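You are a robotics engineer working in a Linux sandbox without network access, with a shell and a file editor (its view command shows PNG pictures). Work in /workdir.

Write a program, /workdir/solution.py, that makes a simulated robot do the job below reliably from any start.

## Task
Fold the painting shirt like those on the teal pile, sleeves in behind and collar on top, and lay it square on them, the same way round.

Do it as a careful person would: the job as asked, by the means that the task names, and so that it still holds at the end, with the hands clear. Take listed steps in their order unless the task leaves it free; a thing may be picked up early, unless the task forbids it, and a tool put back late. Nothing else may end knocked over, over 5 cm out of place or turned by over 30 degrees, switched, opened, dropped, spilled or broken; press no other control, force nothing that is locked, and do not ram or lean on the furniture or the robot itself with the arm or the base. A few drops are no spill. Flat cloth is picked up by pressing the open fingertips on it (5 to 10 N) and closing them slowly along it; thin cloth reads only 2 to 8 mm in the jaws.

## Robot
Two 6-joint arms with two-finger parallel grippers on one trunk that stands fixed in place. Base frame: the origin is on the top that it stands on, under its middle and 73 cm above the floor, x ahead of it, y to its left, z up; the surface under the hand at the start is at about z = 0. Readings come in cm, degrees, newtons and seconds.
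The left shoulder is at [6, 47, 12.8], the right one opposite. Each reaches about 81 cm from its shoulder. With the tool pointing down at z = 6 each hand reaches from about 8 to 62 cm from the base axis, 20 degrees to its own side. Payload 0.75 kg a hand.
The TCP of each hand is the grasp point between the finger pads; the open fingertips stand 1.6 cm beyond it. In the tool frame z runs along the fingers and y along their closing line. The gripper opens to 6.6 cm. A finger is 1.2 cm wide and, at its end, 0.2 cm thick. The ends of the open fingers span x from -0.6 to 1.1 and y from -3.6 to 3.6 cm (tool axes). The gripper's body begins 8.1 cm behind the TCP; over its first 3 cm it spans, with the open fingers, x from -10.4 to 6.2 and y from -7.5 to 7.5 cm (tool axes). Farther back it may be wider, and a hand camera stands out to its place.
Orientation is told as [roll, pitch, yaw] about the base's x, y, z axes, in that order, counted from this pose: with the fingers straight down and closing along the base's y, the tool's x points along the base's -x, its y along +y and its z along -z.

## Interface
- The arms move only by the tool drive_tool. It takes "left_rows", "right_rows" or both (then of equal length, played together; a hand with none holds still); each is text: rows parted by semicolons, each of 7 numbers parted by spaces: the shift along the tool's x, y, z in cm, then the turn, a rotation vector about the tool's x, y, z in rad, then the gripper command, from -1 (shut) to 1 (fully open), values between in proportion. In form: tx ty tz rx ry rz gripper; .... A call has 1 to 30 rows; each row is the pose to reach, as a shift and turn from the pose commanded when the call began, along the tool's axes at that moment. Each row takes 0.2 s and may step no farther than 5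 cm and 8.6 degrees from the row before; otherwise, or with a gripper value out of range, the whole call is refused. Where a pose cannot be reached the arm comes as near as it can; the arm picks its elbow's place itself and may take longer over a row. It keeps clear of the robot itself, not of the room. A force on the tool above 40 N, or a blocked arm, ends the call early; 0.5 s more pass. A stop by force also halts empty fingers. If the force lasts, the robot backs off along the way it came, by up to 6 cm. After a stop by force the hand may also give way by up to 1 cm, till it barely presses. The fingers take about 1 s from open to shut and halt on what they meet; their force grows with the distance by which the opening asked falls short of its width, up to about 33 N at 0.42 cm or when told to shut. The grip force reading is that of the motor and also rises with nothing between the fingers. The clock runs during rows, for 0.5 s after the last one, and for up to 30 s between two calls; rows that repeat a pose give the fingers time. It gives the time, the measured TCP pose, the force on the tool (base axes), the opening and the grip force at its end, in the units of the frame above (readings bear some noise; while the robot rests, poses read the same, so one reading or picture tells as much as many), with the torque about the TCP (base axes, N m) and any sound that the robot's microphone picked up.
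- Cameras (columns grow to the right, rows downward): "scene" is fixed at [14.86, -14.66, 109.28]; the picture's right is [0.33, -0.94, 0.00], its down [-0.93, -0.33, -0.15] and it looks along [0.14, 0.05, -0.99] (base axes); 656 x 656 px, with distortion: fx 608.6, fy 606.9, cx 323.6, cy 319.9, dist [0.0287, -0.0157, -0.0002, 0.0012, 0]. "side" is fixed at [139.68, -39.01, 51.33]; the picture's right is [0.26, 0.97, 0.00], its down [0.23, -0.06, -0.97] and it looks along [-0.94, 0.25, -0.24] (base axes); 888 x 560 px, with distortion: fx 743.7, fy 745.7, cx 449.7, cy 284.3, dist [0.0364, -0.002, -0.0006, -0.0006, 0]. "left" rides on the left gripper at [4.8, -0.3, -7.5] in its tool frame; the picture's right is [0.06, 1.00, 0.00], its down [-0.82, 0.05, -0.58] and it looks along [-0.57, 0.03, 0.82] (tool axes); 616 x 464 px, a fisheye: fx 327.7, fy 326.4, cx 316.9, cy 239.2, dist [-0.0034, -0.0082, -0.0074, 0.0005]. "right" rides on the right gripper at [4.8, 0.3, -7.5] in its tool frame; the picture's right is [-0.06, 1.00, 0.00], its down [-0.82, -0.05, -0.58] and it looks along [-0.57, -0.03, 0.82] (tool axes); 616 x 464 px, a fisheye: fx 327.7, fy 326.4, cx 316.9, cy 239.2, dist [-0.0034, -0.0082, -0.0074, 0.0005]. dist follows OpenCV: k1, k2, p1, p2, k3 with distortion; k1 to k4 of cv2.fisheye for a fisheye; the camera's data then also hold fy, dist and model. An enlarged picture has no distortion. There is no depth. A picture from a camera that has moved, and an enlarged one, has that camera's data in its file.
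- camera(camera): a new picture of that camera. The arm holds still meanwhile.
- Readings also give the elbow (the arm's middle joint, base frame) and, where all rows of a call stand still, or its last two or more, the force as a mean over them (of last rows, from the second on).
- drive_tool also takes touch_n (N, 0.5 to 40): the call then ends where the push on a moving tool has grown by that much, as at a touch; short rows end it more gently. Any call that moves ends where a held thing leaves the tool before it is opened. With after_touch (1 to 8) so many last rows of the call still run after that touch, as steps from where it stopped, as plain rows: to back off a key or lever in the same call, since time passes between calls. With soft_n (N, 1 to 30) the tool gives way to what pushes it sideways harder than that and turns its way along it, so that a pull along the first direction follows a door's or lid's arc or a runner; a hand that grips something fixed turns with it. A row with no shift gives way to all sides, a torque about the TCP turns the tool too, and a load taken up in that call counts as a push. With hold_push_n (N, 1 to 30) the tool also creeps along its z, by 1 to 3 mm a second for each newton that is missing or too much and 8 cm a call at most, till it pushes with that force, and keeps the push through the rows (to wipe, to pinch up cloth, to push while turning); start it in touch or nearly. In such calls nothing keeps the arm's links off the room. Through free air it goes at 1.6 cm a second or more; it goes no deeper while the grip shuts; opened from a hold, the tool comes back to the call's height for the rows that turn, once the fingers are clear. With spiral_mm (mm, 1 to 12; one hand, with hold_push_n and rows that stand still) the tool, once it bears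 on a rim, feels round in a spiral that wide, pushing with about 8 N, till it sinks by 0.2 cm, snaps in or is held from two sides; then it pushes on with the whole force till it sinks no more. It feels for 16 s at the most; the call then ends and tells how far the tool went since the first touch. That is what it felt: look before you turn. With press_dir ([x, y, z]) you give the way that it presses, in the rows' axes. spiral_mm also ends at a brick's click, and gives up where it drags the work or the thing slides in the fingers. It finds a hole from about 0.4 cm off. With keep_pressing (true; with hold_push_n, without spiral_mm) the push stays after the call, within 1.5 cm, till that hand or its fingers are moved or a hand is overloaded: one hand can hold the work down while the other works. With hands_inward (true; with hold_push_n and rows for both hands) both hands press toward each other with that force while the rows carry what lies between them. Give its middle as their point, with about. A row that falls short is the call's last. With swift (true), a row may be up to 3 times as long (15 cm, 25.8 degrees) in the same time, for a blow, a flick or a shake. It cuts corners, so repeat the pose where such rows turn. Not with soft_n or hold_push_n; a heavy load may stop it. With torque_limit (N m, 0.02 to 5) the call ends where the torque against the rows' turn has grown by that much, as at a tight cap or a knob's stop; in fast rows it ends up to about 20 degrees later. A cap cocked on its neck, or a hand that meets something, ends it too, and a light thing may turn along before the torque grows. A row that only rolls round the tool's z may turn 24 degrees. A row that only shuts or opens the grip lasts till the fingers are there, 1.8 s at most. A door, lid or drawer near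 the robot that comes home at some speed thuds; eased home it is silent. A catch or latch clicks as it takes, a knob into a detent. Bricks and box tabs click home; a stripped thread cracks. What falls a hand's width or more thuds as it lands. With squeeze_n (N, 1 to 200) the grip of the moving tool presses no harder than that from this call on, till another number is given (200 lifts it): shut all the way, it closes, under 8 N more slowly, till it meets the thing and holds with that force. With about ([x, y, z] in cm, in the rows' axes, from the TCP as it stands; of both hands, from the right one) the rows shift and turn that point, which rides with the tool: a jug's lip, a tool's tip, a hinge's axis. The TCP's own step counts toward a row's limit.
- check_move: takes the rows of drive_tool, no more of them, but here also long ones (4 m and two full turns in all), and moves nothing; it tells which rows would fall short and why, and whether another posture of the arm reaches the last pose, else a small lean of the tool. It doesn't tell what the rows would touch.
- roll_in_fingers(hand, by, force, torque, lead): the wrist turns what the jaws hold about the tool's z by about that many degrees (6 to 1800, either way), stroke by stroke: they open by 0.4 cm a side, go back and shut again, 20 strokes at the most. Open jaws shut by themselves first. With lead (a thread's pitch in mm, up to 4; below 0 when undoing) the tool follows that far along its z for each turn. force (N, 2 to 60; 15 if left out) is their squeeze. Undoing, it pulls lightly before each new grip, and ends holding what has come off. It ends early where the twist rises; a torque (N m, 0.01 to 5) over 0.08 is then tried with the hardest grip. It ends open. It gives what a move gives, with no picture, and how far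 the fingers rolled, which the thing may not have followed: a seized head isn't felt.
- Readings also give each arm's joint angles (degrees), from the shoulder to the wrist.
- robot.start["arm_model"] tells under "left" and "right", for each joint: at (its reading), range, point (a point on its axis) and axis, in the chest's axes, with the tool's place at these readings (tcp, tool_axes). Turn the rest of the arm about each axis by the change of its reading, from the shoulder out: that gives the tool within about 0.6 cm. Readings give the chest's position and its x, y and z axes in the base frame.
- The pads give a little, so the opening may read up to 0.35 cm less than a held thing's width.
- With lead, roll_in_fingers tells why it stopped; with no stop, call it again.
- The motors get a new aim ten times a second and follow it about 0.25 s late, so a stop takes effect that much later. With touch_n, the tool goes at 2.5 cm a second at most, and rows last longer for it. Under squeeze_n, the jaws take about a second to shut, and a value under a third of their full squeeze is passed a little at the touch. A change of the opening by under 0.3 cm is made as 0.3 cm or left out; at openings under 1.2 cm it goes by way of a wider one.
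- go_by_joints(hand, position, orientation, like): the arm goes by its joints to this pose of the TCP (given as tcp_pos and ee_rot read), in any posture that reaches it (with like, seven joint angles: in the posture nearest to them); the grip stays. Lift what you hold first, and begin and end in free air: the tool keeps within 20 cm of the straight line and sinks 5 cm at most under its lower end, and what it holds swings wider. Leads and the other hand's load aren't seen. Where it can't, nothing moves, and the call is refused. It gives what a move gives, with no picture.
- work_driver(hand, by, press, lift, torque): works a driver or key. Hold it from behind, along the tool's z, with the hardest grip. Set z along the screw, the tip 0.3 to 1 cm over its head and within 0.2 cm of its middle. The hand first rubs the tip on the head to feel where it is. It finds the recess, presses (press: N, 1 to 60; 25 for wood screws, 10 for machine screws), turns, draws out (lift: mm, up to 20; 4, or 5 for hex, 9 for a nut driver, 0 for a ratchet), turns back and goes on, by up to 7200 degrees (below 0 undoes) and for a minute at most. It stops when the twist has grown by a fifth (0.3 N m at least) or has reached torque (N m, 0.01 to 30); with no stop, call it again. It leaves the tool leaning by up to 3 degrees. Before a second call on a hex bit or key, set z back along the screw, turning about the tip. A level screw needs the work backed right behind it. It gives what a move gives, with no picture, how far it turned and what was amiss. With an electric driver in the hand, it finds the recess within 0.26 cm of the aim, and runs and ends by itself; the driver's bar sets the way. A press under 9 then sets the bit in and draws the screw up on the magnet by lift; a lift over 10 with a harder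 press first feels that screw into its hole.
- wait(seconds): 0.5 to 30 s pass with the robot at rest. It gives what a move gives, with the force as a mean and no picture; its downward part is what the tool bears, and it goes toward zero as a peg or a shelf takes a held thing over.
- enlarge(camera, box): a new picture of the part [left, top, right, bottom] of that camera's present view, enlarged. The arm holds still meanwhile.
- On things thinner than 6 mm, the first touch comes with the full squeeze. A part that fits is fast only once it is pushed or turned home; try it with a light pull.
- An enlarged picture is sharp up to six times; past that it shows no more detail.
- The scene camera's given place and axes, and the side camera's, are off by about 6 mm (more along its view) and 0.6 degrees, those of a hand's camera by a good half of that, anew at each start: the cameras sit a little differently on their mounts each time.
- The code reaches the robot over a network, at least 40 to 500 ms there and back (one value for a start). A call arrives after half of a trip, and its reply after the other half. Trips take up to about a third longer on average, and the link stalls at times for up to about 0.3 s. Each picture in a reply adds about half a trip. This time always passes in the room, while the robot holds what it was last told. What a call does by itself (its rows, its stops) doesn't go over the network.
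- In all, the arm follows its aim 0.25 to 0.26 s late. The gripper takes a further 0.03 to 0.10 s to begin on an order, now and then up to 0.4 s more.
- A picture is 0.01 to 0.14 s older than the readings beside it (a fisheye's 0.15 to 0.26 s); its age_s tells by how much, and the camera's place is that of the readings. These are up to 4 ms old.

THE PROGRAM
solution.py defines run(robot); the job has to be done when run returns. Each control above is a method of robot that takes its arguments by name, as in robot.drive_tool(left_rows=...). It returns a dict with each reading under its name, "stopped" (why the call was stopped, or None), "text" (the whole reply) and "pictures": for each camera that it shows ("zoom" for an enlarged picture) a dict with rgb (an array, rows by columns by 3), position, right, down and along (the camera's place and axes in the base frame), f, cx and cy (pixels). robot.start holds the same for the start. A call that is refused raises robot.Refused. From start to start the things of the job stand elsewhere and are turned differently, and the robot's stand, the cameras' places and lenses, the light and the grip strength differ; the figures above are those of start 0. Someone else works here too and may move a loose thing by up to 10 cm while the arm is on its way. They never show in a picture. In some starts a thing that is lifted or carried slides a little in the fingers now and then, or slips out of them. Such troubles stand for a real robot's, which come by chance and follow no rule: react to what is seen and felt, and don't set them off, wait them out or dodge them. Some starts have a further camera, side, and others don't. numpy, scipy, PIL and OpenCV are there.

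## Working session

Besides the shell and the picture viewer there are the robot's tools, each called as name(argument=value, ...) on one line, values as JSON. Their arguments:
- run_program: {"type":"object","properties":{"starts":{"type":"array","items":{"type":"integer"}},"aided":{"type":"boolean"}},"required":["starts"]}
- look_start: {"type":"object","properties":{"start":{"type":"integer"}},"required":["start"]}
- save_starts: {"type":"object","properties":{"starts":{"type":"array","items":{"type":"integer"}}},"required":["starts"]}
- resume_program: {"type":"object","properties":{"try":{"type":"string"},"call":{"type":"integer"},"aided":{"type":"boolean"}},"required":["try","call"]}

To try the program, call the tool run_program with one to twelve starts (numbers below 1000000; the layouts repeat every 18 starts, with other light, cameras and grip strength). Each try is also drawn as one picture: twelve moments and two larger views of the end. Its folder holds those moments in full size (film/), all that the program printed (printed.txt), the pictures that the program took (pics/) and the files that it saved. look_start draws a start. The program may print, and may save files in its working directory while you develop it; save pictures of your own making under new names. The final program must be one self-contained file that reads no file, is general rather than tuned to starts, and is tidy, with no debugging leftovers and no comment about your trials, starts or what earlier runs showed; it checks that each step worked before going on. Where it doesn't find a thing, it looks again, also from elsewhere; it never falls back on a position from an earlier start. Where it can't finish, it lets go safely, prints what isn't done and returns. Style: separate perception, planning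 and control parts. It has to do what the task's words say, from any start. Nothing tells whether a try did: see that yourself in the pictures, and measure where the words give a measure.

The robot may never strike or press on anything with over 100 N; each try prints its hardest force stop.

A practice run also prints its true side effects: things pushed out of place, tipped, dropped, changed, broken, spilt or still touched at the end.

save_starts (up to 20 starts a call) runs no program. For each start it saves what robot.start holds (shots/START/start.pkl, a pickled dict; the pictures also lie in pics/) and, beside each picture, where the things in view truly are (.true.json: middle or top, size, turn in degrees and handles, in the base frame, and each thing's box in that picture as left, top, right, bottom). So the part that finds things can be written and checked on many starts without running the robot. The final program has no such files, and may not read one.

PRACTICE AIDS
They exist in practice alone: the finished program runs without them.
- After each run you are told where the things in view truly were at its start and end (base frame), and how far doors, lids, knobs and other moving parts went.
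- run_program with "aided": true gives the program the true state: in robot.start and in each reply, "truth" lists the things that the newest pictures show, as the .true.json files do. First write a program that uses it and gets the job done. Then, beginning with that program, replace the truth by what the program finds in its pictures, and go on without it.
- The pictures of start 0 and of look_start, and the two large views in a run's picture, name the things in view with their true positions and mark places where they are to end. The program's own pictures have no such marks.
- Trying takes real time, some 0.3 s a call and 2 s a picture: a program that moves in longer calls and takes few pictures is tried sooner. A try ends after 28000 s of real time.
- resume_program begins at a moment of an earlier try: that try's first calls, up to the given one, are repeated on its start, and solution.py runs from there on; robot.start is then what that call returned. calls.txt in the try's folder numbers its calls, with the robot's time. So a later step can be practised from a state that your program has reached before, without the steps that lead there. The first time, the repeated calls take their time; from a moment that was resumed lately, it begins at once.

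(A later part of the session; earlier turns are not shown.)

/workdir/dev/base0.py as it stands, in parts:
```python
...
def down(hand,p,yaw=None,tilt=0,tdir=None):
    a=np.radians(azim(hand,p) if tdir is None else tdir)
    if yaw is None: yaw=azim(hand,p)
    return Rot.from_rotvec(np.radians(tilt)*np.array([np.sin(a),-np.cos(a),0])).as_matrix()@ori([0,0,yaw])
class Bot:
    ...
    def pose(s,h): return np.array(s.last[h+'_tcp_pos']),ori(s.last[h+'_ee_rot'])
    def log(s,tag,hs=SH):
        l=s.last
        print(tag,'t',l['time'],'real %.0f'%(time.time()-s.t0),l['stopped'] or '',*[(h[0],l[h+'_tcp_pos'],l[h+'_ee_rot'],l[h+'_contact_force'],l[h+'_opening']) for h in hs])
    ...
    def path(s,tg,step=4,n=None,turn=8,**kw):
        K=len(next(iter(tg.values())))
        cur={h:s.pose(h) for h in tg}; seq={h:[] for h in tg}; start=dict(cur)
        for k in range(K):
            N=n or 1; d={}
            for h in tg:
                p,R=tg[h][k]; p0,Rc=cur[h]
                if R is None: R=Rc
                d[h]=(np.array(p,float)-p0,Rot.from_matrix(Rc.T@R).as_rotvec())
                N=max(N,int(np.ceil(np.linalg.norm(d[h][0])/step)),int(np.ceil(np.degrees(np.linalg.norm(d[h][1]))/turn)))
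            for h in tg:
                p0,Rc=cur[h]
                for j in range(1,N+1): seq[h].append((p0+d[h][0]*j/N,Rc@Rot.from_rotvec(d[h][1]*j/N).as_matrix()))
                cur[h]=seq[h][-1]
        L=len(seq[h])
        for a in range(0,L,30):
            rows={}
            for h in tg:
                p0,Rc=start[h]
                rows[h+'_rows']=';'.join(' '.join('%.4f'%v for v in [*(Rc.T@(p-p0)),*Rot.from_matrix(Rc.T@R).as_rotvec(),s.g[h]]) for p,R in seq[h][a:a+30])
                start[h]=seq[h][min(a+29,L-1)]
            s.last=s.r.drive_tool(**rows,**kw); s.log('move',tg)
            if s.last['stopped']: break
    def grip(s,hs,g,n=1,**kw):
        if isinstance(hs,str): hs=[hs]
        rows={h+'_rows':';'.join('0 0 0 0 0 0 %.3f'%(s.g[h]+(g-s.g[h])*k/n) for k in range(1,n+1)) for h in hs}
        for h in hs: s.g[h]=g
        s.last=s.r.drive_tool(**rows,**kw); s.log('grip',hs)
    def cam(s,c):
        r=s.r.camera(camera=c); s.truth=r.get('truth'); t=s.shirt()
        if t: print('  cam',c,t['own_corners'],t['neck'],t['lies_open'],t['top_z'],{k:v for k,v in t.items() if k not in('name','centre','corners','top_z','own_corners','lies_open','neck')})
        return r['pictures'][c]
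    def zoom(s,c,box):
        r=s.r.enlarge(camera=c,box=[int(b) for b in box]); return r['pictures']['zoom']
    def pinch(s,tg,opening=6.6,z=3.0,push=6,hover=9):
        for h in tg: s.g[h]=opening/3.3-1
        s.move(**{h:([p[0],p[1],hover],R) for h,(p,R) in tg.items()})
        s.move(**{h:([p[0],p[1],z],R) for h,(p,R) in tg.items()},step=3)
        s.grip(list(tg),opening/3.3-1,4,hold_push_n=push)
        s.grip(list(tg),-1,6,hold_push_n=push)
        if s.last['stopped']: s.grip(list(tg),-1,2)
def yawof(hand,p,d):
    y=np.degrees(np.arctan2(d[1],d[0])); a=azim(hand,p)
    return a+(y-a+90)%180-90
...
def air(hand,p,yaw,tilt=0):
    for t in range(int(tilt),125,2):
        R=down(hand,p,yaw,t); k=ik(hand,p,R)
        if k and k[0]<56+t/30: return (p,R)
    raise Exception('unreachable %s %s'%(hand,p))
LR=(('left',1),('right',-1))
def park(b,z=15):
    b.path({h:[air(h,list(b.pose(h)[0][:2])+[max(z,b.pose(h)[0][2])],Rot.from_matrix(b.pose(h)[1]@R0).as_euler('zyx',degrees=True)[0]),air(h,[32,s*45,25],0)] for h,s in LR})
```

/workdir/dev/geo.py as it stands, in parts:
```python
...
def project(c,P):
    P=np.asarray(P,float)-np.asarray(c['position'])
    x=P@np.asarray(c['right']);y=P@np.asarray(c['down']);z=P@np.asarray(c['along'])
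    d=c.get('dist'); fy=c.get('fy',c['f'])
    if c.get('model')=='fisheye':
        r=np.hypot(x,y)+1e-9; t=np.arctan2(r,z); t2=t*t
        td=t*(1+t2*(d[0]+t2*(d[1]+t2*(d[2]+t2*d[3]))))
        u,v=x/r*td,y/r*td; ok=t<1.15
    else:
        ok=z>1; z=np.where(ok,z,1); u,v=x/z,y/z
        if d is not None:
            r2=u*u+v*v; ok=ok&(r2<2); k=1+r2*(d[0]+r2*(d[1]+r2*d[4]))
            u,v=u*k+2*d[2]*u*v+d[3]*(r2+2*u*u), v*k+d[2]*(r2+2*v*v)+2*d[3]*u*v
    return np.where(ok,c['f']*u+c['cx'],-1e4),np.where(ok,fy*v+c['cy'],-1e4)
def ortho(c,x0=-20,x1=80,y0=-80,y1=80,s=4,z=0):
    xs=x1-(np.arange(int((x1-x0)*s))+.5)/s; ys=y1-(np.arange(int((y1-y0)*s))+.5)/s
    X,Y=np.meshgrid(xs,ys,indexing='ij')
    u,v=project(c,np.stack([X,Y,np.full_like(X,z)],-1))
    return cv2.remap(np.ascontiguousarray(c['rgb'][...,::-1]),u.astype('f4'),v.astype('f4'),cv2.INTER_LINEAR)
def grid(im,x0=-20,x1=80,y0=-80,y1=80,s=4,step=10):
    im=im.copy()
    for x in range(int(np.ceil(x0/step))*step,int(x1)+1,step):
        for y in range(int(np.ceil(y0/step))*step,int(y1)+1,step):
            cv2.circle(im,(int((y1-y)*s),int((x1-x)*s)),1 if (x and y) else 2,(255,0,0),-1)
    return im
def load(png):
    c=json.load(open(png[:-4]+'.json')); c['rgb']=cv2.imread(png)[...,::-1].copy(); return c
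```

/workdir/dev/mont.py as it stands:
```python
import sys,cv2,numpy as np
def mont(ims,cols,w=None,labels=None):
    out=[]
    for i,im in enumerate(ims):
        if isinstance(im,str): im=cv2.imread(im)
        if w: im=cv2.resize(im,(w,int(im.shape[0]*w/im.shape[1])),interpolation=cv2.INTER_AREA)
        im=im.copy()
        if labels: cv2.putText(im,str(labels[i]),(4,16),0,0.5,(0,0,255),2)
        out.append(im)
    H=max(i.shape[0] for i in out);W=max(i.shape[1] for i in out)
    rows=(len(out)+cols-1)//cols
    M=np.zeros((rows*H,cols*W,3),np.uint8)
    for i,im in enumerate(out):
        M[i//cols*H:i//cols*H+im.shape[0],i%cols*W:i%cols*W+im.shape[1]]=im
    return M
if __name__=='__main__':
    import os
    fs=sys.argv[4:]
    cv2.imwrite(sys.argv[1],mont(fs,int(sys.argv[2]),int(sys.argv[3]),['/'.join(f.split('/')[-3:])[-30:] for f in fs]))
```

resume_program(try="005_start0", call=24, aided=true)

```text
start 0: the program ran to its end; ended at 79 s after 15 calls; force stops 0; side effects: none; picture: runs/006_start0/film.png
truly, at the start (base frame, cm): teal painting shirt middle [31.2, 23.9, 3.2], its own corners (two of the hem, then the upper outer ends) [[23.6, 21.7, 0.1], [30.5, 24.1, 0.1], [38.2, 15.3, 0.1], [24.2, 30.2, 0.1]], the middle of its top edge [39.9, 23.5, 0.5], 20% lying open; folded teal shirt middle [34.0, 47.7, 3.1], turned 104.0 degrees; folded teal shirt middle [33.0, 46.5, 1.0], turned 101.0 degrees
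truly, at the end (base frame, cm): teal painting shirt middle [15.5, 3.6, 2.3], its own corners (two of the hem, then the upper outer ends) [[23.0, 12.5, 1.5], [19.8, -2.2, 3.7], [18.5, -16.4, 0.8], [17.7, 18.9, 0.1]], the middle of its top edge [13.3, 2.6, 0.2], 25% lying open; folded teal shirt middle [34.0, 47.7, 3.1], turned 104.0 degrees; folded teal shirt middle [33.0, 46.5, 1.0], turned 101.0 degrees
start t 53.4 real 0  ('l', [31.82, 44.79, 24.65], [-0.1, 0.4, -0.5], [-4.7, 0.1, -4.5], 4.92) ('r', [31.74, -45.08, 24.51], [0.3, 0.5, 0.1], [-5.8, 0.4, -5.7], 4.92)
  cam scene [[42.4, 7.1, 0.2], [32.2, -21.1, 1.2], [10.5, -24.1, 0.7], [12.6, 22.5, 1.7]] [21.1, -2.0, 1.0] 0.64 4.0 {}
move t 57.1 real 3  ('l', [40.11, 5.98, 8.71], [0.6, 0.2, -19.4], [-7.6, 9.0, -2.5], 3.52) ('r', [31.23, -18.57, 8.87], [-0.9, 0.0, -19.8], [-6.1, -6.4, -1.3], 3.52)
move t 58.3 real 4  ('l', [39.88, 5.25, 3.43], [0.0, -0.2, -19.9], [1.0, -1.3, 3.0], 3.52) ('r', [31.57, -17.59, 3.51], [0.7, -0.3, -19.7], [0.7, 1.0, 3.4], 3.52)
grip t 59.9 real 10  ('l', [39.89, 5.22, 2.23], [0.0, -0.3, -19.9], [2.1, -1.2, 3.1], 3.52) ('r', [31.55, -17.5, 2.33], [0.8, -0.4, -19.7], [0.7, 1.6, 3.3], 3.52)
grip t 63.7 real 26  ('l', [39.82, 4.91, 2.03], [-0.7, -0.7, -20.2], [-1.3, -0.2, 5.4], 0.32) ('r', [31.6, -17.3, 1.64], [1.4, -0.4, -19.9], [0.2, 0.2, 10.0], 0.22)
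  cam left [[41.9, 5.7, 0.4], [32.6, -19.8, 0.9], [10.5, -24.1, 0.7], [12.6, 22.5, 1.7]] [21.3, -1.9, 1.1] 0.62 3.9 {}
move t 70.4 real 59  ('l', [16.25, 11.64, 50.78], [14.9, -40.8, -95.2], [1.2, -2.4, -0.8], 0.28) ('r', [16.5, -11.47, 50.1], [-14.3, -40.7, 95.2], [0.6, 0.1, -4.8], 0.2)
  cam side [[18.0, 9.0, 50.5], [17.5, -8.8, 48.7], [19.4, -13.1, 16.9], [18.6, 16.1, 15.2]] [13.3, -0.7, 9.5] 0.16 51.7 {}
move t 72.0 real 68  ('l', [14.47, 12.75, 49.68], [11.6, -36.2, -93.9], [0.9, -0.4, 0.0], 0.28) ('r', [14.56, -12.53, 49.01], [-11.2, -35.9, 93.7], [1.5, 1.5, 2.0], 0.2)
  cam side [[16.2, 10.1, 48.9], [15.8, -10.0, 47.4], [16.4, -12.5, 15.6], [16.7, 16.5, 13.8]] [11.7, -0.7, 8.5] 0.17 50.3 {}
grip t 73.9 real 77  ('l', [14.44, 12.86, 49.58], [11.4, -35.8, -93.8], [0.1, 4.3, -6.0], 3.28) ('r', [14.49, -12.59, 48.95], [-11.0, -35.6, 93.6], [-0.4, -1.0, -2.9], 3.3)
move t 77.5 real 83  ('l', [31.85, 44.68, 25.02], [-0.7, -0.2, -0.5], [0.1, -0.1, 2.6], 3.28) ('r', [31.81, -45.0, 25.21], [0.8, -0.4, 0.5], [-0.2, -0.1, 2.6], 3.3)
  cam scene [[23.0, 12.5, 1.5], [19.8, -2.2, 3.7], [18.5, -16.4, 0.8], [17.7, 18.9, 0.1]] [13.3, 2.6, 0.2] 0.25 7.7 {}
  cam side [[23.0, 12.5, 1.5], [19.8, -2.2, 3.7], [18.5, -16.4, 0.8], [17.7, 18.9, 0.1]] [13.3, 2.6, 0.2] 0.25 7.7 {}
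```

```bash
cd /workdir; r=$(ls -d runs/* | tail -1); python3 dev/mont.py dev/m1.png 2 640 $(ls $r/pics/*.png | tail -6)
```

```text
(no output)
```

View /workdir/dev/m1.png

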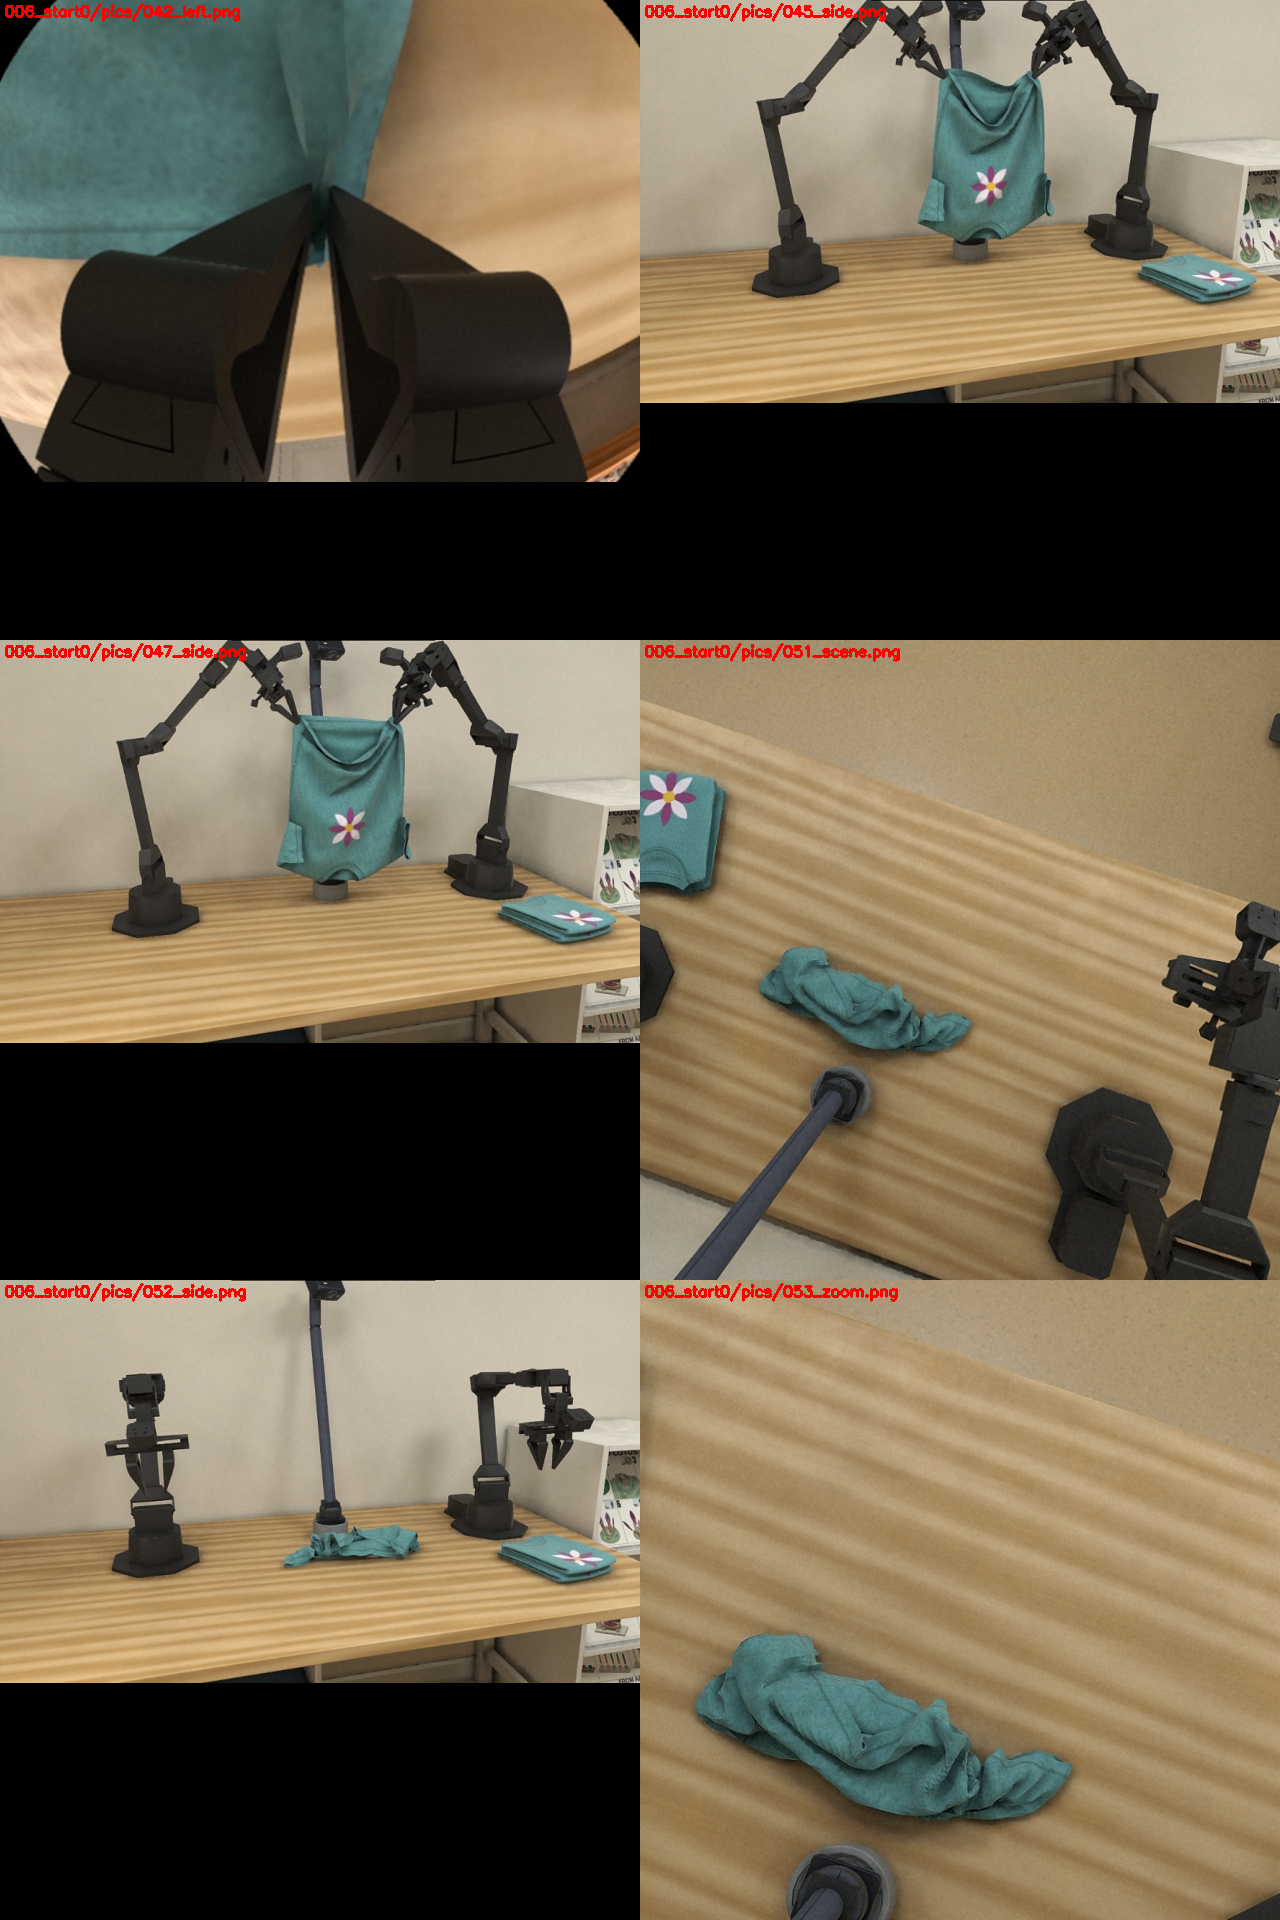

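```bash
cd /workdir && cat runs/006_start0/calls.txt | sed -n '24,40p' | tr '\n' ';'; python3 - <<'E'
s=open('dev/base0.py').read()
s=s.replace("""            if s.last['stopped']: break
""","""            if s.last['stopped']: break
            if 'touch_n' not in kw and max(np.linalg.norm(s.pose(h)[0]-start[h][0]) for h in tg)>4:
                print('SHORT',[l for l in s.last['text'].split('\\n') if not l.startswith(('left_','right_','chest','time'))]); raise Exception('short')
""")
open('dev/base0.py','w').write(s)
E
cat dev/base0.py > solution.py; cat >> solution.py <<'E'
def run(robot):
    b=Bot(robot); b.log('start'); 
    for x in (14,12,8):
      for z in (45,30,10):
        rows={}
        for h,s in LR:
            p0,Rc=b.pose(h); p,R=air(h,[x,s*12.8,z],-90*s)
            rows[h+'_rows']=' '.join('%.4f'%v for v in [*(Rc.T@(p-p0)),*Rot.from_matrix(Rc.T@R).as_rotvec(),-1])
        r=robot.check_move(**rows); print(x,z,{k:v for k,v in r.items() if k not in('truth',)})
    P=[(17,44),(18,38),(26,31),(36,21),(46,10),(53,3.5)]
    b.path({h:[air(h,[x,s*12.8,z],-90*s) for x,z in P] for h,s in LR},step=3)
    b.cam('side')
    b.grip(['left','right'],0.)
    park(b)
    b.cam('scene');b.cam('side');b.zoom('scene',[90,110,460,480])
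E
```

```text
24 53.4 s enlarge;25 53.9 s camera;26 57.1 s drive_tool;27 58.3 s drive_tool;28 59.9 s drive_tool;29 63.7 s drive_tool;30 64.0 s camera;31 70.4 s drive_tool;32 70.7 s camera;33 72.0 s drive_tool;34 72.3 s camera;35 73.9 s drive_tool;36 77.5 s drive_tool;37 77.8 s camera;38 78.2 s camera;39 78.7 s enlarge;
```

resume_program(try="006_start0", call=32, aided=true)

```text
start 0: the program ran to its end; ended at 86 s after 16 calls; force stops 0; side effects: none; picture: runs/007_start0/film.png
truly, at the start (base frame, cm): teal painting shirt middle [31.2, 23.9, 3.2], its own corners (two of the hem, then the upper outer ends) [[23.6, 21.7, 0.1], [30.5, 24.1, 0.1], [38.2, 15.3, 0.1], [24.2, 30.2, 0.1]], the middle of its top edge [39.9, 23.5, 0.5], 20% lying open; folded teal shirt middle [34.0, 47.7, 3.1], turned 104.0 degrees; folded teal shirt middle [33.0, 46.5, 1.0], turned 101.0 degrees
truly, at the end (base frame, cm): teal painting shirt middle [34.0, 0.5, 0.8], its own corners (two of the hem, then the upper outer ends) [[56.1, 12.3, 0.3], [53.7, -9.0, 0.1], [25.8, -14.8, 0.7], [24.5, 15.9, 0.1]], the middle of its top edge [15.8, 0.0, 0.2], 84% lying open; folded teal shirt middle [34.0, 47.7, 3.1], turned 104.0 degrees; folded teal shirt middle [33.0, 46.5, 1.0], turned 101.0 degrees
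 the last pose from here; it does with the tool turned by [0.0, 30.0, 1.0] degrees about the base axes)", 'left hand would fall short': "row 1 (row 1: the arm would meet the robot's body; short by 19.6 cm and 38.0 degrees; no clear posture reaches the last pose from here; it does with the tool turned by [0.0, 30.0, -1.0] degrees about the base axes)", 'right hand would fall short': "row 1 (row 1: the arm would meet the robot's body; short by 18.6 cm and 37.0 degrees; no clear posture reaches the last pose from here; it does with the tool turned by [0.0, 30.0, 1.0] degrees about the base axes)", 'pictures': {}}
8 10 {'stopped': None, 'text': "left hand would fall short: row 1 (row 1: the arm would meet the robot's body; short by 36.3 cm and 38.0 degrees; no clear posture reaches the last pose from here; it does with the tool turned by [0.0, 30.0, -1.0] degrees about the base axes)\nright hand would fall short: row 1 (row 1: the arm would meet the robot's body; short by 34.7 cm and 36.0 degrees; no clear posture reaches the last pose from here; it does with the tool turned by [0.0, 30.0, 1.0] degrees about the base axes)", 'left hand would fall short': "row 1 (row 1: the arm would meet the robot's body; short by 36.3 cm and 38.0 degrees; no clear posture reaches the last pose from here; it does with the tool turned by [0.0, 30.0, -1.0] degrees about the base axes)", 'right hand would fall short': "row 1 (row 1: the arm would meet the robot's body; short by 34.7 cm and 36.0 degrees; no clear posture reaches the last pose from here; it does with the tool turned by [0.0, 30.0, 1.0] degrees about the base axes)", 'pictures': {}}
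move t 79.0 real 32  ('l', [52.6, 12.0, 4.38], [7.5, -7.1, -90.5], [-10.0, 5.5, -0.5], 0.28) ('r', [52.77, -12.08, 4.8], [-7.6, -7.5, 90.4], [-12.6, -7.1, -1.2], 0.2)
  cam side [[54.1, 10.1, 2.5], [54.0, -10.7, 1.7], [25.8, -14.8, 0.7], [24.5, 15.9, 0.1]] [15.8, 0.0, 0.2] 0.8 5.3 {}
grip t 81.0 real 42  ('l', [52.8, 12.11, 4.35], [7.7, -7.1, -90.6], [-8.1, 5.1, 0.9], 3.28) ('r', [53.1, -12.23, 4.75], [-8.1, -7.5, 90.4], [-3.5, -1.8, 1.4], 3.3)
move t 84.8 real 48  ('l', [32.55, 44.94, 24.33], [-0.7, -0.1, -0.6], [7.8, -0.6, 2.3], 3.28) ('r', [32.27, -44.86, 24.39], [0.6, 0.0, 0.5], [7.5, 0.6, 3.1], 3.3)
  cam scene [[56.1, 12.3, 0.3], [53.7, -9.0, 0.1], [25.8, -14.8, 0.7], [24.5, 15.9, 0.1]] [15.8, 0.0, 0.2] 0.84 3.2 {}
  cam side [[56.1, 12.3, 0.3], [53.7, -9.0, 0.1], [25.8, -14.8, 0.7], [24.5, 15.9, 0.1]] [15.8, 0.0, 0.2] 0.84 3.2 {}
```

```bash
cd /workdir; r=$(ls -d runs/* | tail -1); cat $r/printed.txt | cut -c1-500; python3 dev/mont.py dev/m1.png 2 640 $(ls $r/pics/*.png | tail -4)
```

```text
start t 70.7 real 0  ('l', [16.23, 11.65, 51.01], [15.2, -41.4, -95.4], [2.1, -4.3, 4.4], 0.28) ('r', [16.48, -11.42, 50.18], [-14.3, -40.9, 95.3], [1.1, 0.6, -5.6], 0.2)
14 45 {'stopped': None, 'text': "left hand would fall short: row 1 (row 1: the arm would meet the robot's body; short by 0.5 cm and 1.0 degrees; no clear posture reaches the last pose from here; it does with the tool turned by [-15.0, 0.0, -2.0] degrees about the base axes)\nright hand would fall short: row 1 (row 1: the arm would meet the robot's body; short by 1.3 cm and 4.0 degrees; no clear posture reaches the last pose from here; it does with the tool turned by [10.0, 9.0, 6.0] degrees abou
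14 30 {'stopped': None, 'text': "left hand would fall short: row 1 (row 1: the arm would meet the robot's body; short by 1.6 cm and 3.0 degrees; no clear posture reaches the last pose from here; it does with the tool turned by [0.0, 15.0, -1.0] degrees about the base axes)\nright hand would fall short: row 1 (row 1: the arm would meet the robot's body; short by 3.4 cm and 7.0 degrees; no clear posture reaches the last pose from here; it does with the tool turned by [-11.0, 11.0, 0.0] degrees abo
14 10 {'stopped': None, 'text': "left hand would fall short: row 1 (row 1: the arm would meet the robot's body; short by 1.7 cm and 2.0 degrees; no clear posture reaches the last pose from here; it does with the tool turned by [0.0, 15.0, -1.0] degrees about the base axes)\nright hand would fall short: row 1 (row 1: the arm would meet the robot's body; short by 1.3 cm and 1.0 degrees; no clear posture reaches the last pose from here; it does with the tool turned by [-11.0, 11.0, 0.0] degrees abo
12 45 {'stopped': None, 'text': "left hand would fall short: row 1 (row 1: the arm would meet the robot's body; short by 4.8 cm and 12.0 degrees; no clear posture reaches the last pose from here; it does with the tool turned by [-10.0, 9.0, -6.0] degrees about the base axes)\nright hand would fall short: row 1 (row 1: the arm would meet the robot's body; short by 4.4 cm and 11.0 degrees; no clear posture reaches the last pose from here; it does with the tool turned by [10.0, 9.0, 6.0] degrees ab
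12 30 {'stopped': None, 'text': "left hand would fall short: row 1 (row 1: the arm would meet the robot's body; short by 15.1 cm and 31.0 degrees; no clear posture reaches the last pose from here; it does with the tool turned by [0.0, 15.0, -1.0] degrees about the base axes)\nright hand would fall short: row 1 (row 1: the arm would meet the robot's body; short by 13.9 cm and 28.0 degrees; no clear posture reaches the last pose from here; it does with the tool turned by [-11.0, 11.0, 0.0] degrees
12 10 {'stopped': None, 'text': "left hand would fall short: row 1 (row 1: the arm would meet the robot's body; short by 28.2 cm and 30.0 degrees; no clear posture reaches the last pose from here; it does with the tool turned by [0.0, 15.0, -1.0] degrees about the base axes)\nright hand would fall short: row 1 (row 1: the arm would meet the robot's body; short by 25.8 cm and 28.0 degrees; no clear posture reaches the last pose from here; it does with the tool turned by [-11.0, 11.0, 0.0] degrees
8 45 {'stopped': None, 'text': "left hand would fall short: row 1 (row 1: the arm would meet the robot's body; short by 8.5 cm and 16.0 degrees; no clear posture reaches the last pose from here; it does with the tool turned by [0.0, 26.0, -14.0] degrees about the base axes)\nright hand would fall short: row 1 (row 1: the arm would meet the robot's body; short by 8.1 cm and 15.0 degrees; no clear posture reaches the last pose from here; it does with the tool turned by [0.0, 26.0, 14.0] degrees ab
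8 30 {'stopped': None, 'text': "left hand would fall short: row 1 (row 1: the arm would meet the robot's body; short by 19.6 cm and 38.0 degrees; no clear posture reaches the last pose from here; it does with the tool turned by [0.0, 30.0, -1.0] degrees about the base axes)\nright hand would fall short: row 1 (row 1: the arm would meet the robot's body; short by 18.6 cm and 37.0 degrees; no clear posture reaches the last pose from here; it does with the tool turned by [0.0, 30.0, 1.0] degrees ab
8 10 {'stopped': None, 'text': "left hand would fall short: row 1 (row 1: the arm would meet the robot's body; short by 36.3 cm and 38.0 degrees; no clear posture reaches the last pose from here; it does with the tool turned by [0.0, 30.0, -1.0] degrees about the base axes)\nright hand would fall short: row 1 (row 1: the arm would meet the robot's body; short by 34.7 cm and 36.0 degrees; no clear posture reaches the last pose from here; it does with the tool turned by [0.0, 30.0, 1.0] degrees ab
move t 79.0 real 32  ('l', [52.6, 12.0, 4.38], [7.5, -7.1, -90.5], [-10.0, 5.5, -0.5], 0.28) ('r', [52.77, -12.08, 4.8], [-7.6, -7.5, 90.4], [-12.6, -7.1, -1.2], 0.2)
  cam side [[54.1, 10.1, 2.5], [54.0, -10.7, 1.7], [25.8, -14.8, 0.7], [24.5, 15.9, 0.1]] [15.8, 0.0, 0.2] 0.8 5.3 {}
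grip t 81.0 real 42  ('l', [52.8, 12.11, 4.35], [7.7, -7.1, -90.6], [-8.1, 5.1, 0.9], 3.28) ('r', [53.1, -12.23, 4.75], [-8.1, -7.5, 90.4], [-3.5, -1.8, 1.4], 3.3)
move t 84.8 real 48  ('l', [32.55, 44.94, 24.33], [-0.7, -0.1, -0.6], [7.8, -0.6, 2.3], 3.28) ('r', [32.27, -44.86, 24.39], [0.6, 0.0, 0.5], [7.5, 0.6, 3.1], 3.3)
  cam scene [[56.1, 12.3, 0.3], [53.7, -9.0, 0.1], [25.8, -14.8, 0.7], [24.5, 15.9, 0.1]] [15.8, 0.0, 0.2] 0.84 3.2 {}
  cam side [[56.1, 12.3, 0.3], [53.7, -9.0, 0.1], [25.8, -14.8, 0.7], [24.5, 15.9, 0.1]] [15.8, 0.0, 0.2] 0.84 3.2 {}
```

View /workdir/dev/m1.png

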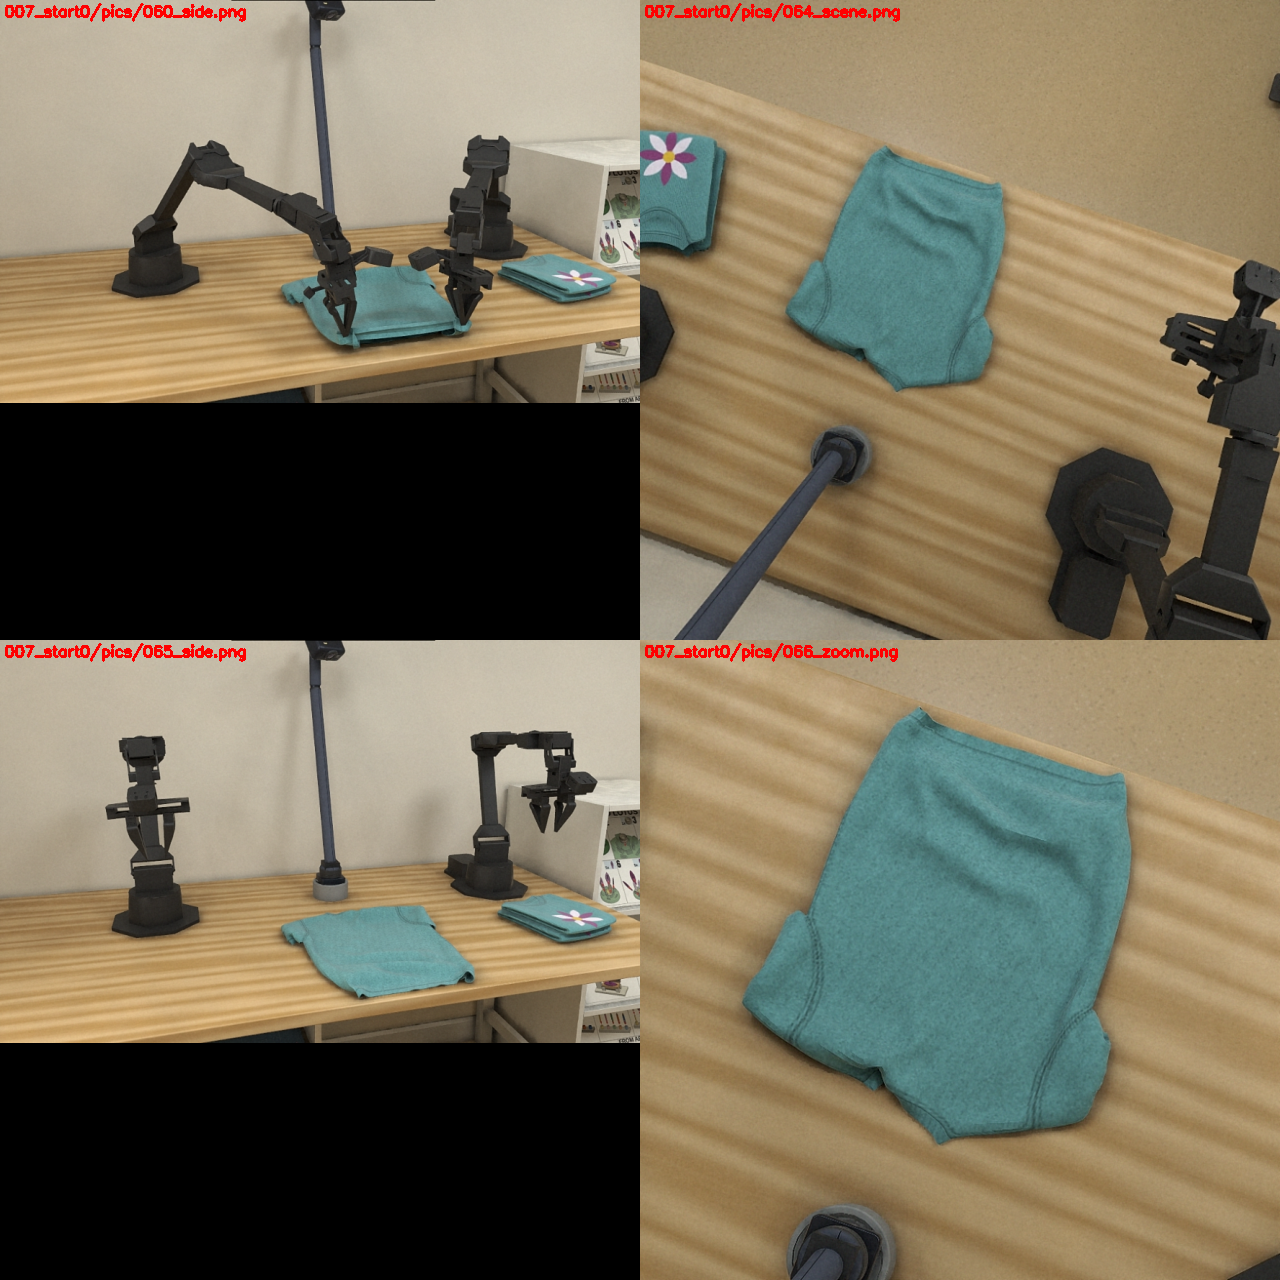

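```bash
cd /workdir && cat > dev/ov.py <<'E'
import sys; sys.path.insert(0,'/workdir/dev')
from geo import *; from mont import mont
def ov(png,x0=-5,x1=60,y0=-40,y1=60,s=7,z=0.5):
    c=load(png); im=ortho(c,x0,x1,y0,y1,s,z); im=grid(im,x0,x1,y0,y1,s,5)
    for x in range(int(np.ceil(x0/10))*10,int(x1),10): cv2.putText(im,str(x),(2,int((x1-x)*s)+4),0,0.4,(0,0,0),1)
    for y in range(int(np.ceil(y0/10))*10,int(y1),10): cv2.putText(im,str(y),(int((y1-y)*s)-8,12),0,0.4,(0,0,0),1)
    return im
def auto(run,n,skip=0):
    import glob
    fs=[f for f in sorted(glob.glob(run+'/pics/*.png')) if '/000_' not in f]
    fs=fs[-n-skip:len(fs)-skip]; ims=[]
    for f in fs:
        c=load(f)
        if c['along'][2]<-0.9 and c['position'][2]>80: ims.append(ov(f,0,56,-35,55,7))
        else: ims.append(cv2.resize(cv2.imread(f),(int(392*c['rgb'].shape[1]/c['rgb'].shape[0]),392),interpolation=cv2.INTER_AREA))
    return mont(ims,2 if len(ims)<5 else 3,None,[f[-14:-4] for f in fs])
if __name__=='__main__':
    import glob,os
    if sys.argv[1].isdigit(): cv2.imwrite('/workdir/dev/m1.png',auto(os.environ.get('R') or sorted(glob.glob('/workdir/runs/*'))[-1],int(sys.argv[1]),int(sys.argv[2]) if len(sys.argv)>2 else 0))
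    else: cv2.imwrite('/workdir/dev/m1.png',mont([ov(f) for f in sys.argv[1:]],2))
E
python3 dev/ov.py runs/004_start0/pics/011_scene.png runs/005_start0/pics/031_scene.png
```

```text
(no output)
```

View /workdir/dev/m1.png

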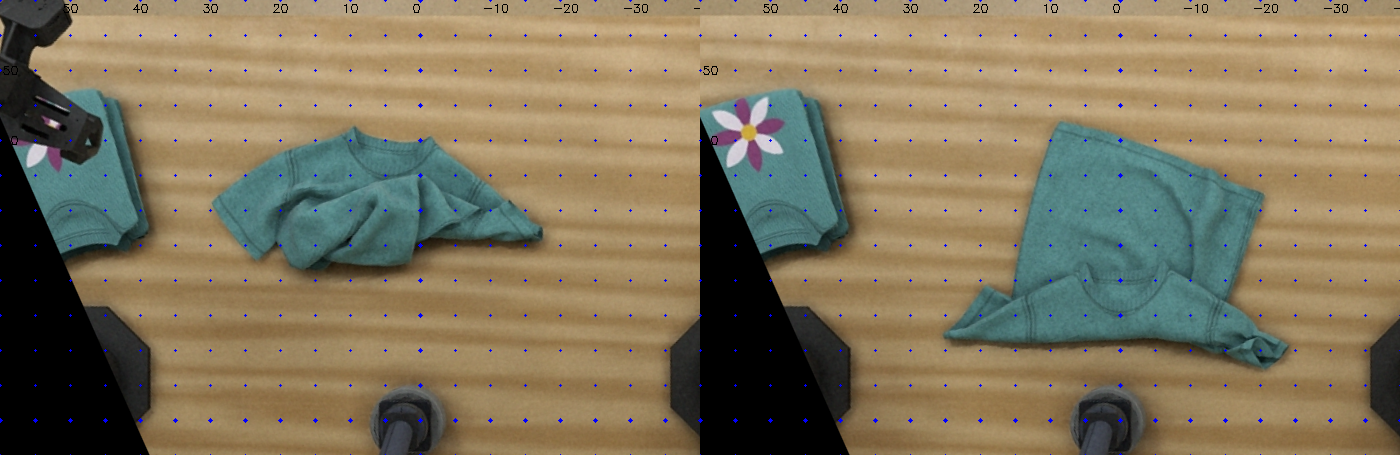

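```bash
cd /workdir && cat dev/base0.py > solution.py; cat >> solution.py <<'E'
def run(robot):
    b=Bot(robot); b.log('start')
    tg={}
    for h,q,e in (('left',np.array([37.3,15.7]),[-0.4,0.9]),('right',np.array([33.6,-8.5]),[0.75,0.66])):
        tg[h]=(q,down(h,q,yawof(h,q,e),0))
    b.pinch(tg,opening=5,hover=12)
    b.cam('left');b.cam('right')
    P=[(36,20),(40,40),(46,50)]
    b.path({h:[air(h,[x,s*12.8,z],-90*s) for x,z in P] for h,s in LR},step=3)
    b.cam('side')
    P=[(52,44),(52,38),(42,31),(32,21),(23,10),(16,3.5)]
    b.path({h:[air(h,[x,s*12.8,z],-90*s) for x,z in P] for h,s in LR},step=3)
    b.cam('side')
    b.grip(['left','right'],0.)
    park(b)
    b.cam('side');b.zoom('scene',[70,100,460,490])
E
```

```text
(no output)
```

resume_program(try="004_start0", call=9, aided=true)

```text
start 0: the program ran to its end; ended at 51 s after 14 calls; force stops 0; side effects: none; picture: runs/008_start0/film.png
truly, at the start (base frame, cm): teal painting shirt middle [31.2, 23.9, 3.2], its own corners (two of the hem, then the upper outer ends) [[23.6, 21.7, 0.1], [30.5, 24.1, 0.1], [38.2, 15.3, 0.1], [24.2, 30.2, 0.1]], the middle of its top edge [39.9, 23.5, 0.5], 20% lying open; folded teal shirt middle [34.0, 47.7, 3.1], turned 104.0 degrees; folded teal shirt middle [33.0, 46.5, 1.0], turned 101.0 degrees
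truly, at the end (base frame, cm): teal painting shirt middle [30.3, -0.6, 0.6], its own corners (two of the hem, then the upper outer ends) [[51.1, 9.1, 0.2], [50.7, -10.5, 0.2], [20.2, -22.6, 0.5], [27.9, 16.7, 2.9]], the middle of its top edge [11.9, 0.2, 1.6], 84% lying open; folded teal shirt middle [34.0, 47.7, 3.1], turned 104.0 degrees; folded teal shirt middle [33.0, 46.5, 1.0], turned 101.0 degrees
start t 18.3 real 0  ('l', [35.14, 34.85, 23.69], [-1.0, 1.5, -22.7], [1.3, -0.7, -4.6], 6.6) ('r', [39.58, -47.01, 20.41], [-0.3, 0.5, 0.3], [-0.1, 0.6, 0.2], 6.6)
move t 21.3 real 2  ('l', [37.3, 16.14, 13.07], [1.3, -0.4, -65.8], [-5.9, 6.2, -0.7], 5.0) ('r', [33.66, -8.84, 12.03], [-0.6, 0.1, 40.9], [-6.9, -9.0, -2.8], 5.0)
move t 23.0 real 4  ('l', [37.6, 15.23, 3.56], [0.2, -0.6, -66.2], [1.4, -1.0, 3.0], 5.0) ('r', [33.84, -8.28, 3.45], [-0.2, -0.5, 41.5], [1.0, 1.3, 3.4], 5.0)
grip t 24.6 real 12  ('l', [37.59, 15.25, 2.29], [0.2, -0.6, -66.2], [0.3, -1.3, 3.7], 5.0) ('r', [33.82, -8.29, 2.2], [-0.2, -0.5, 41.5], [1.4, 2.0, 4.5], 5.0)
grip t 33.0 real 50  ('l', [37.68, 15.02, 1.94], [0.2, -1.2, -66.4], [-0.8, -0.6, 12.3], 0.24) ('r', [33.64, -7.91, 1.63], [0.3, -0.9, 41.9], [0.5, 3.3, 12.3], 0.32)
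  cam left [[22.0, 17.0, 0.2], [29.0, 7.3, 0.1], [28.1, -18.2, 0.9], [33.7, 26.9, 0.4]] [39.9, 2.4, 0.2] 0.4 6.0 {}
  cam right [[22.0, 17.0, 0.2], [29.0, 7.3, 0.1], [28.1, -18.2, 0.9], [33.7, 26.9, 0.4]] [39.9, 2.4, 0.2] 0.4 6.0 {}
move t 38.3 real 82  ('l', [46.94, 11.91, 47.13], [53.1, -34.2, -107.5], [-0.4, -0.5, -3.6], 0.22) ('r', [46.92, -11.86, 47.08], [-53.3, -34.2, 107.5], [-0.3, 1.0, -4.1], 0.32)
  cam side [[46.2, 10.3, 8.3], [49.9, -10.4, 9.7], [50.7, -12.2, 35.4], [52.8, 16.9, 37.0]] [47.7, -0.5, 49.0] 0.13 52.0 {}
move t 44.4 real 112  ('l', [17.39, 11.84, 4.79], [2.7, -2.2, -89.8], [0.7, -1.9, 3.3], 0.22) ('r', [17.33, -12.03, 4.95], [-2.5, -2.2, 90.0], [0.7, 2.6, 3.1], 0.32)
  cam side [[51.0, 9.1, 0.2], [50.8, -10.4, 0.2], [26.4, -17.7, 2.6], [27.7, 16.8, 2.7]] [19.0, -0.3, 5.7] 0.74 8.1 {}
grip t 46.3 real 124  ('l', [17.35, 11.87, 4.66], [2.7, -2.1, -89.8], [0.1, -0.2, 2.9], 3.32) ('r', [17.28, -12.1, 4.69], [-2.5, -2.0, 90.1], [-0.5, -0.4, 1.5], 3.32)
move t 50.1 real 131  ('l', [31.86, 44.94, 24.58], [-0.1, 0.4, -0.8], [-5.2, 0.5, -5.4], 3.32) ('r', [31.7, -44.94, 24.66], [0.2, 0.5, 0.6], [-6.5, -0.6, -6.6], 3.32)
  cam side [[51.1, 9.1, 0.2], [50.7, -10.5, 0.2], [20.2, -22.6, 0.5], [27.9, 16.7, 2.9]] [11.9, 0.2, 1.6] 0.84 4.0 {}
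```

```bash
cd /workdir; python3 dev/ov.py 6
```

```text
(no output)
```

View /workdir/dev/m1.png

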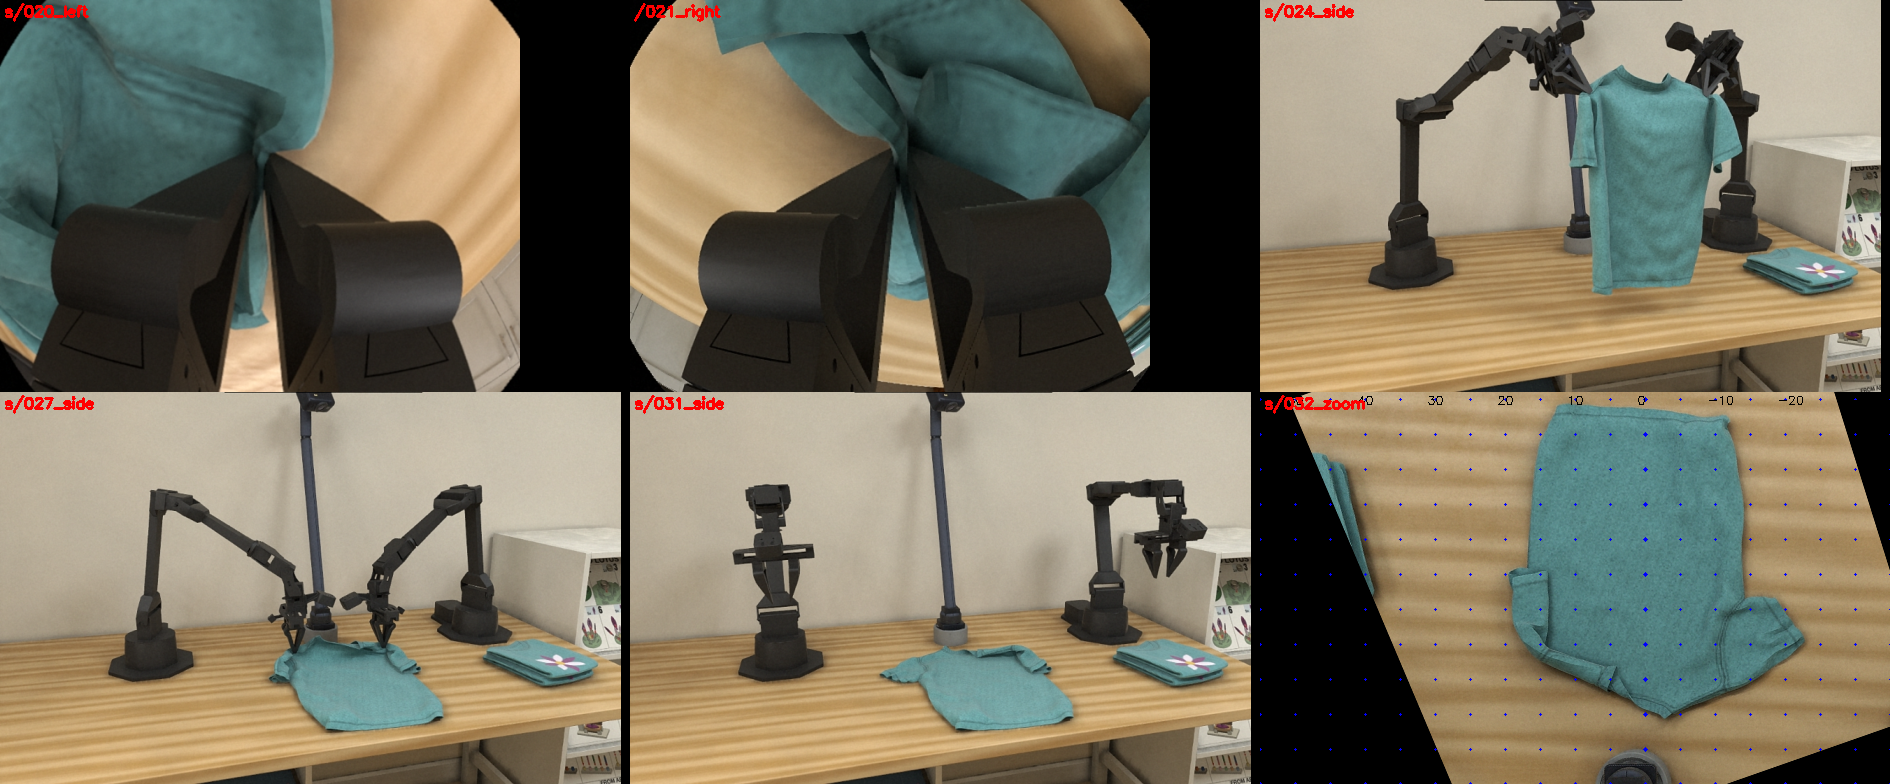

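```bash
cd /workdir && cat dev/base0.py > solution.py; cat >> solution.py <<'E'
def run(robot):
    b=Bot(robot); b.log('start')
    P=[(48,42),(52,36),(49,30),(40,22),(29,11),(19,3.)]
    b.path({h:[air(h,[x,s*21.5,z],-90*s) for x,z in P] for h,s in LR},step=3)
    b.grip(['left','right'],0.5)
    park(b)
    b.zoom('scene',[70,100,460,490])
    h='left'; p0,Rc=b.pose(h)
    def ok(p,R):
        r=robot.check_move(left_rows=' '.join('%.4f'%v for v in [*(Rc.T@(p-p0)),*Rot.from_matrix(Rc.T@R).as_rotvec(),-1]))
        return 'short' not in r['text']
    for y in (12,6,0,-8):
        for tilt,td in ((0,0),(25,-90),(25,180),(30,-135)):
            out=[]
            for yaw in (-180,-90,0):
                lo,hi=3,27
                for i in range(4):
                    x=(lo+hi)/2
                    if ok(np.array([x,y,3]),down(h,[x,y],yaw,tilt,td)): hi=x
                    else: lo=x
                out.append(hi)
            print('y',y,'tilt',tilt,td,'xmin for yaw -180,-90,0',out,'real %.0f'%(time.time()-b.t0))
E
```

```text
(no output)
```

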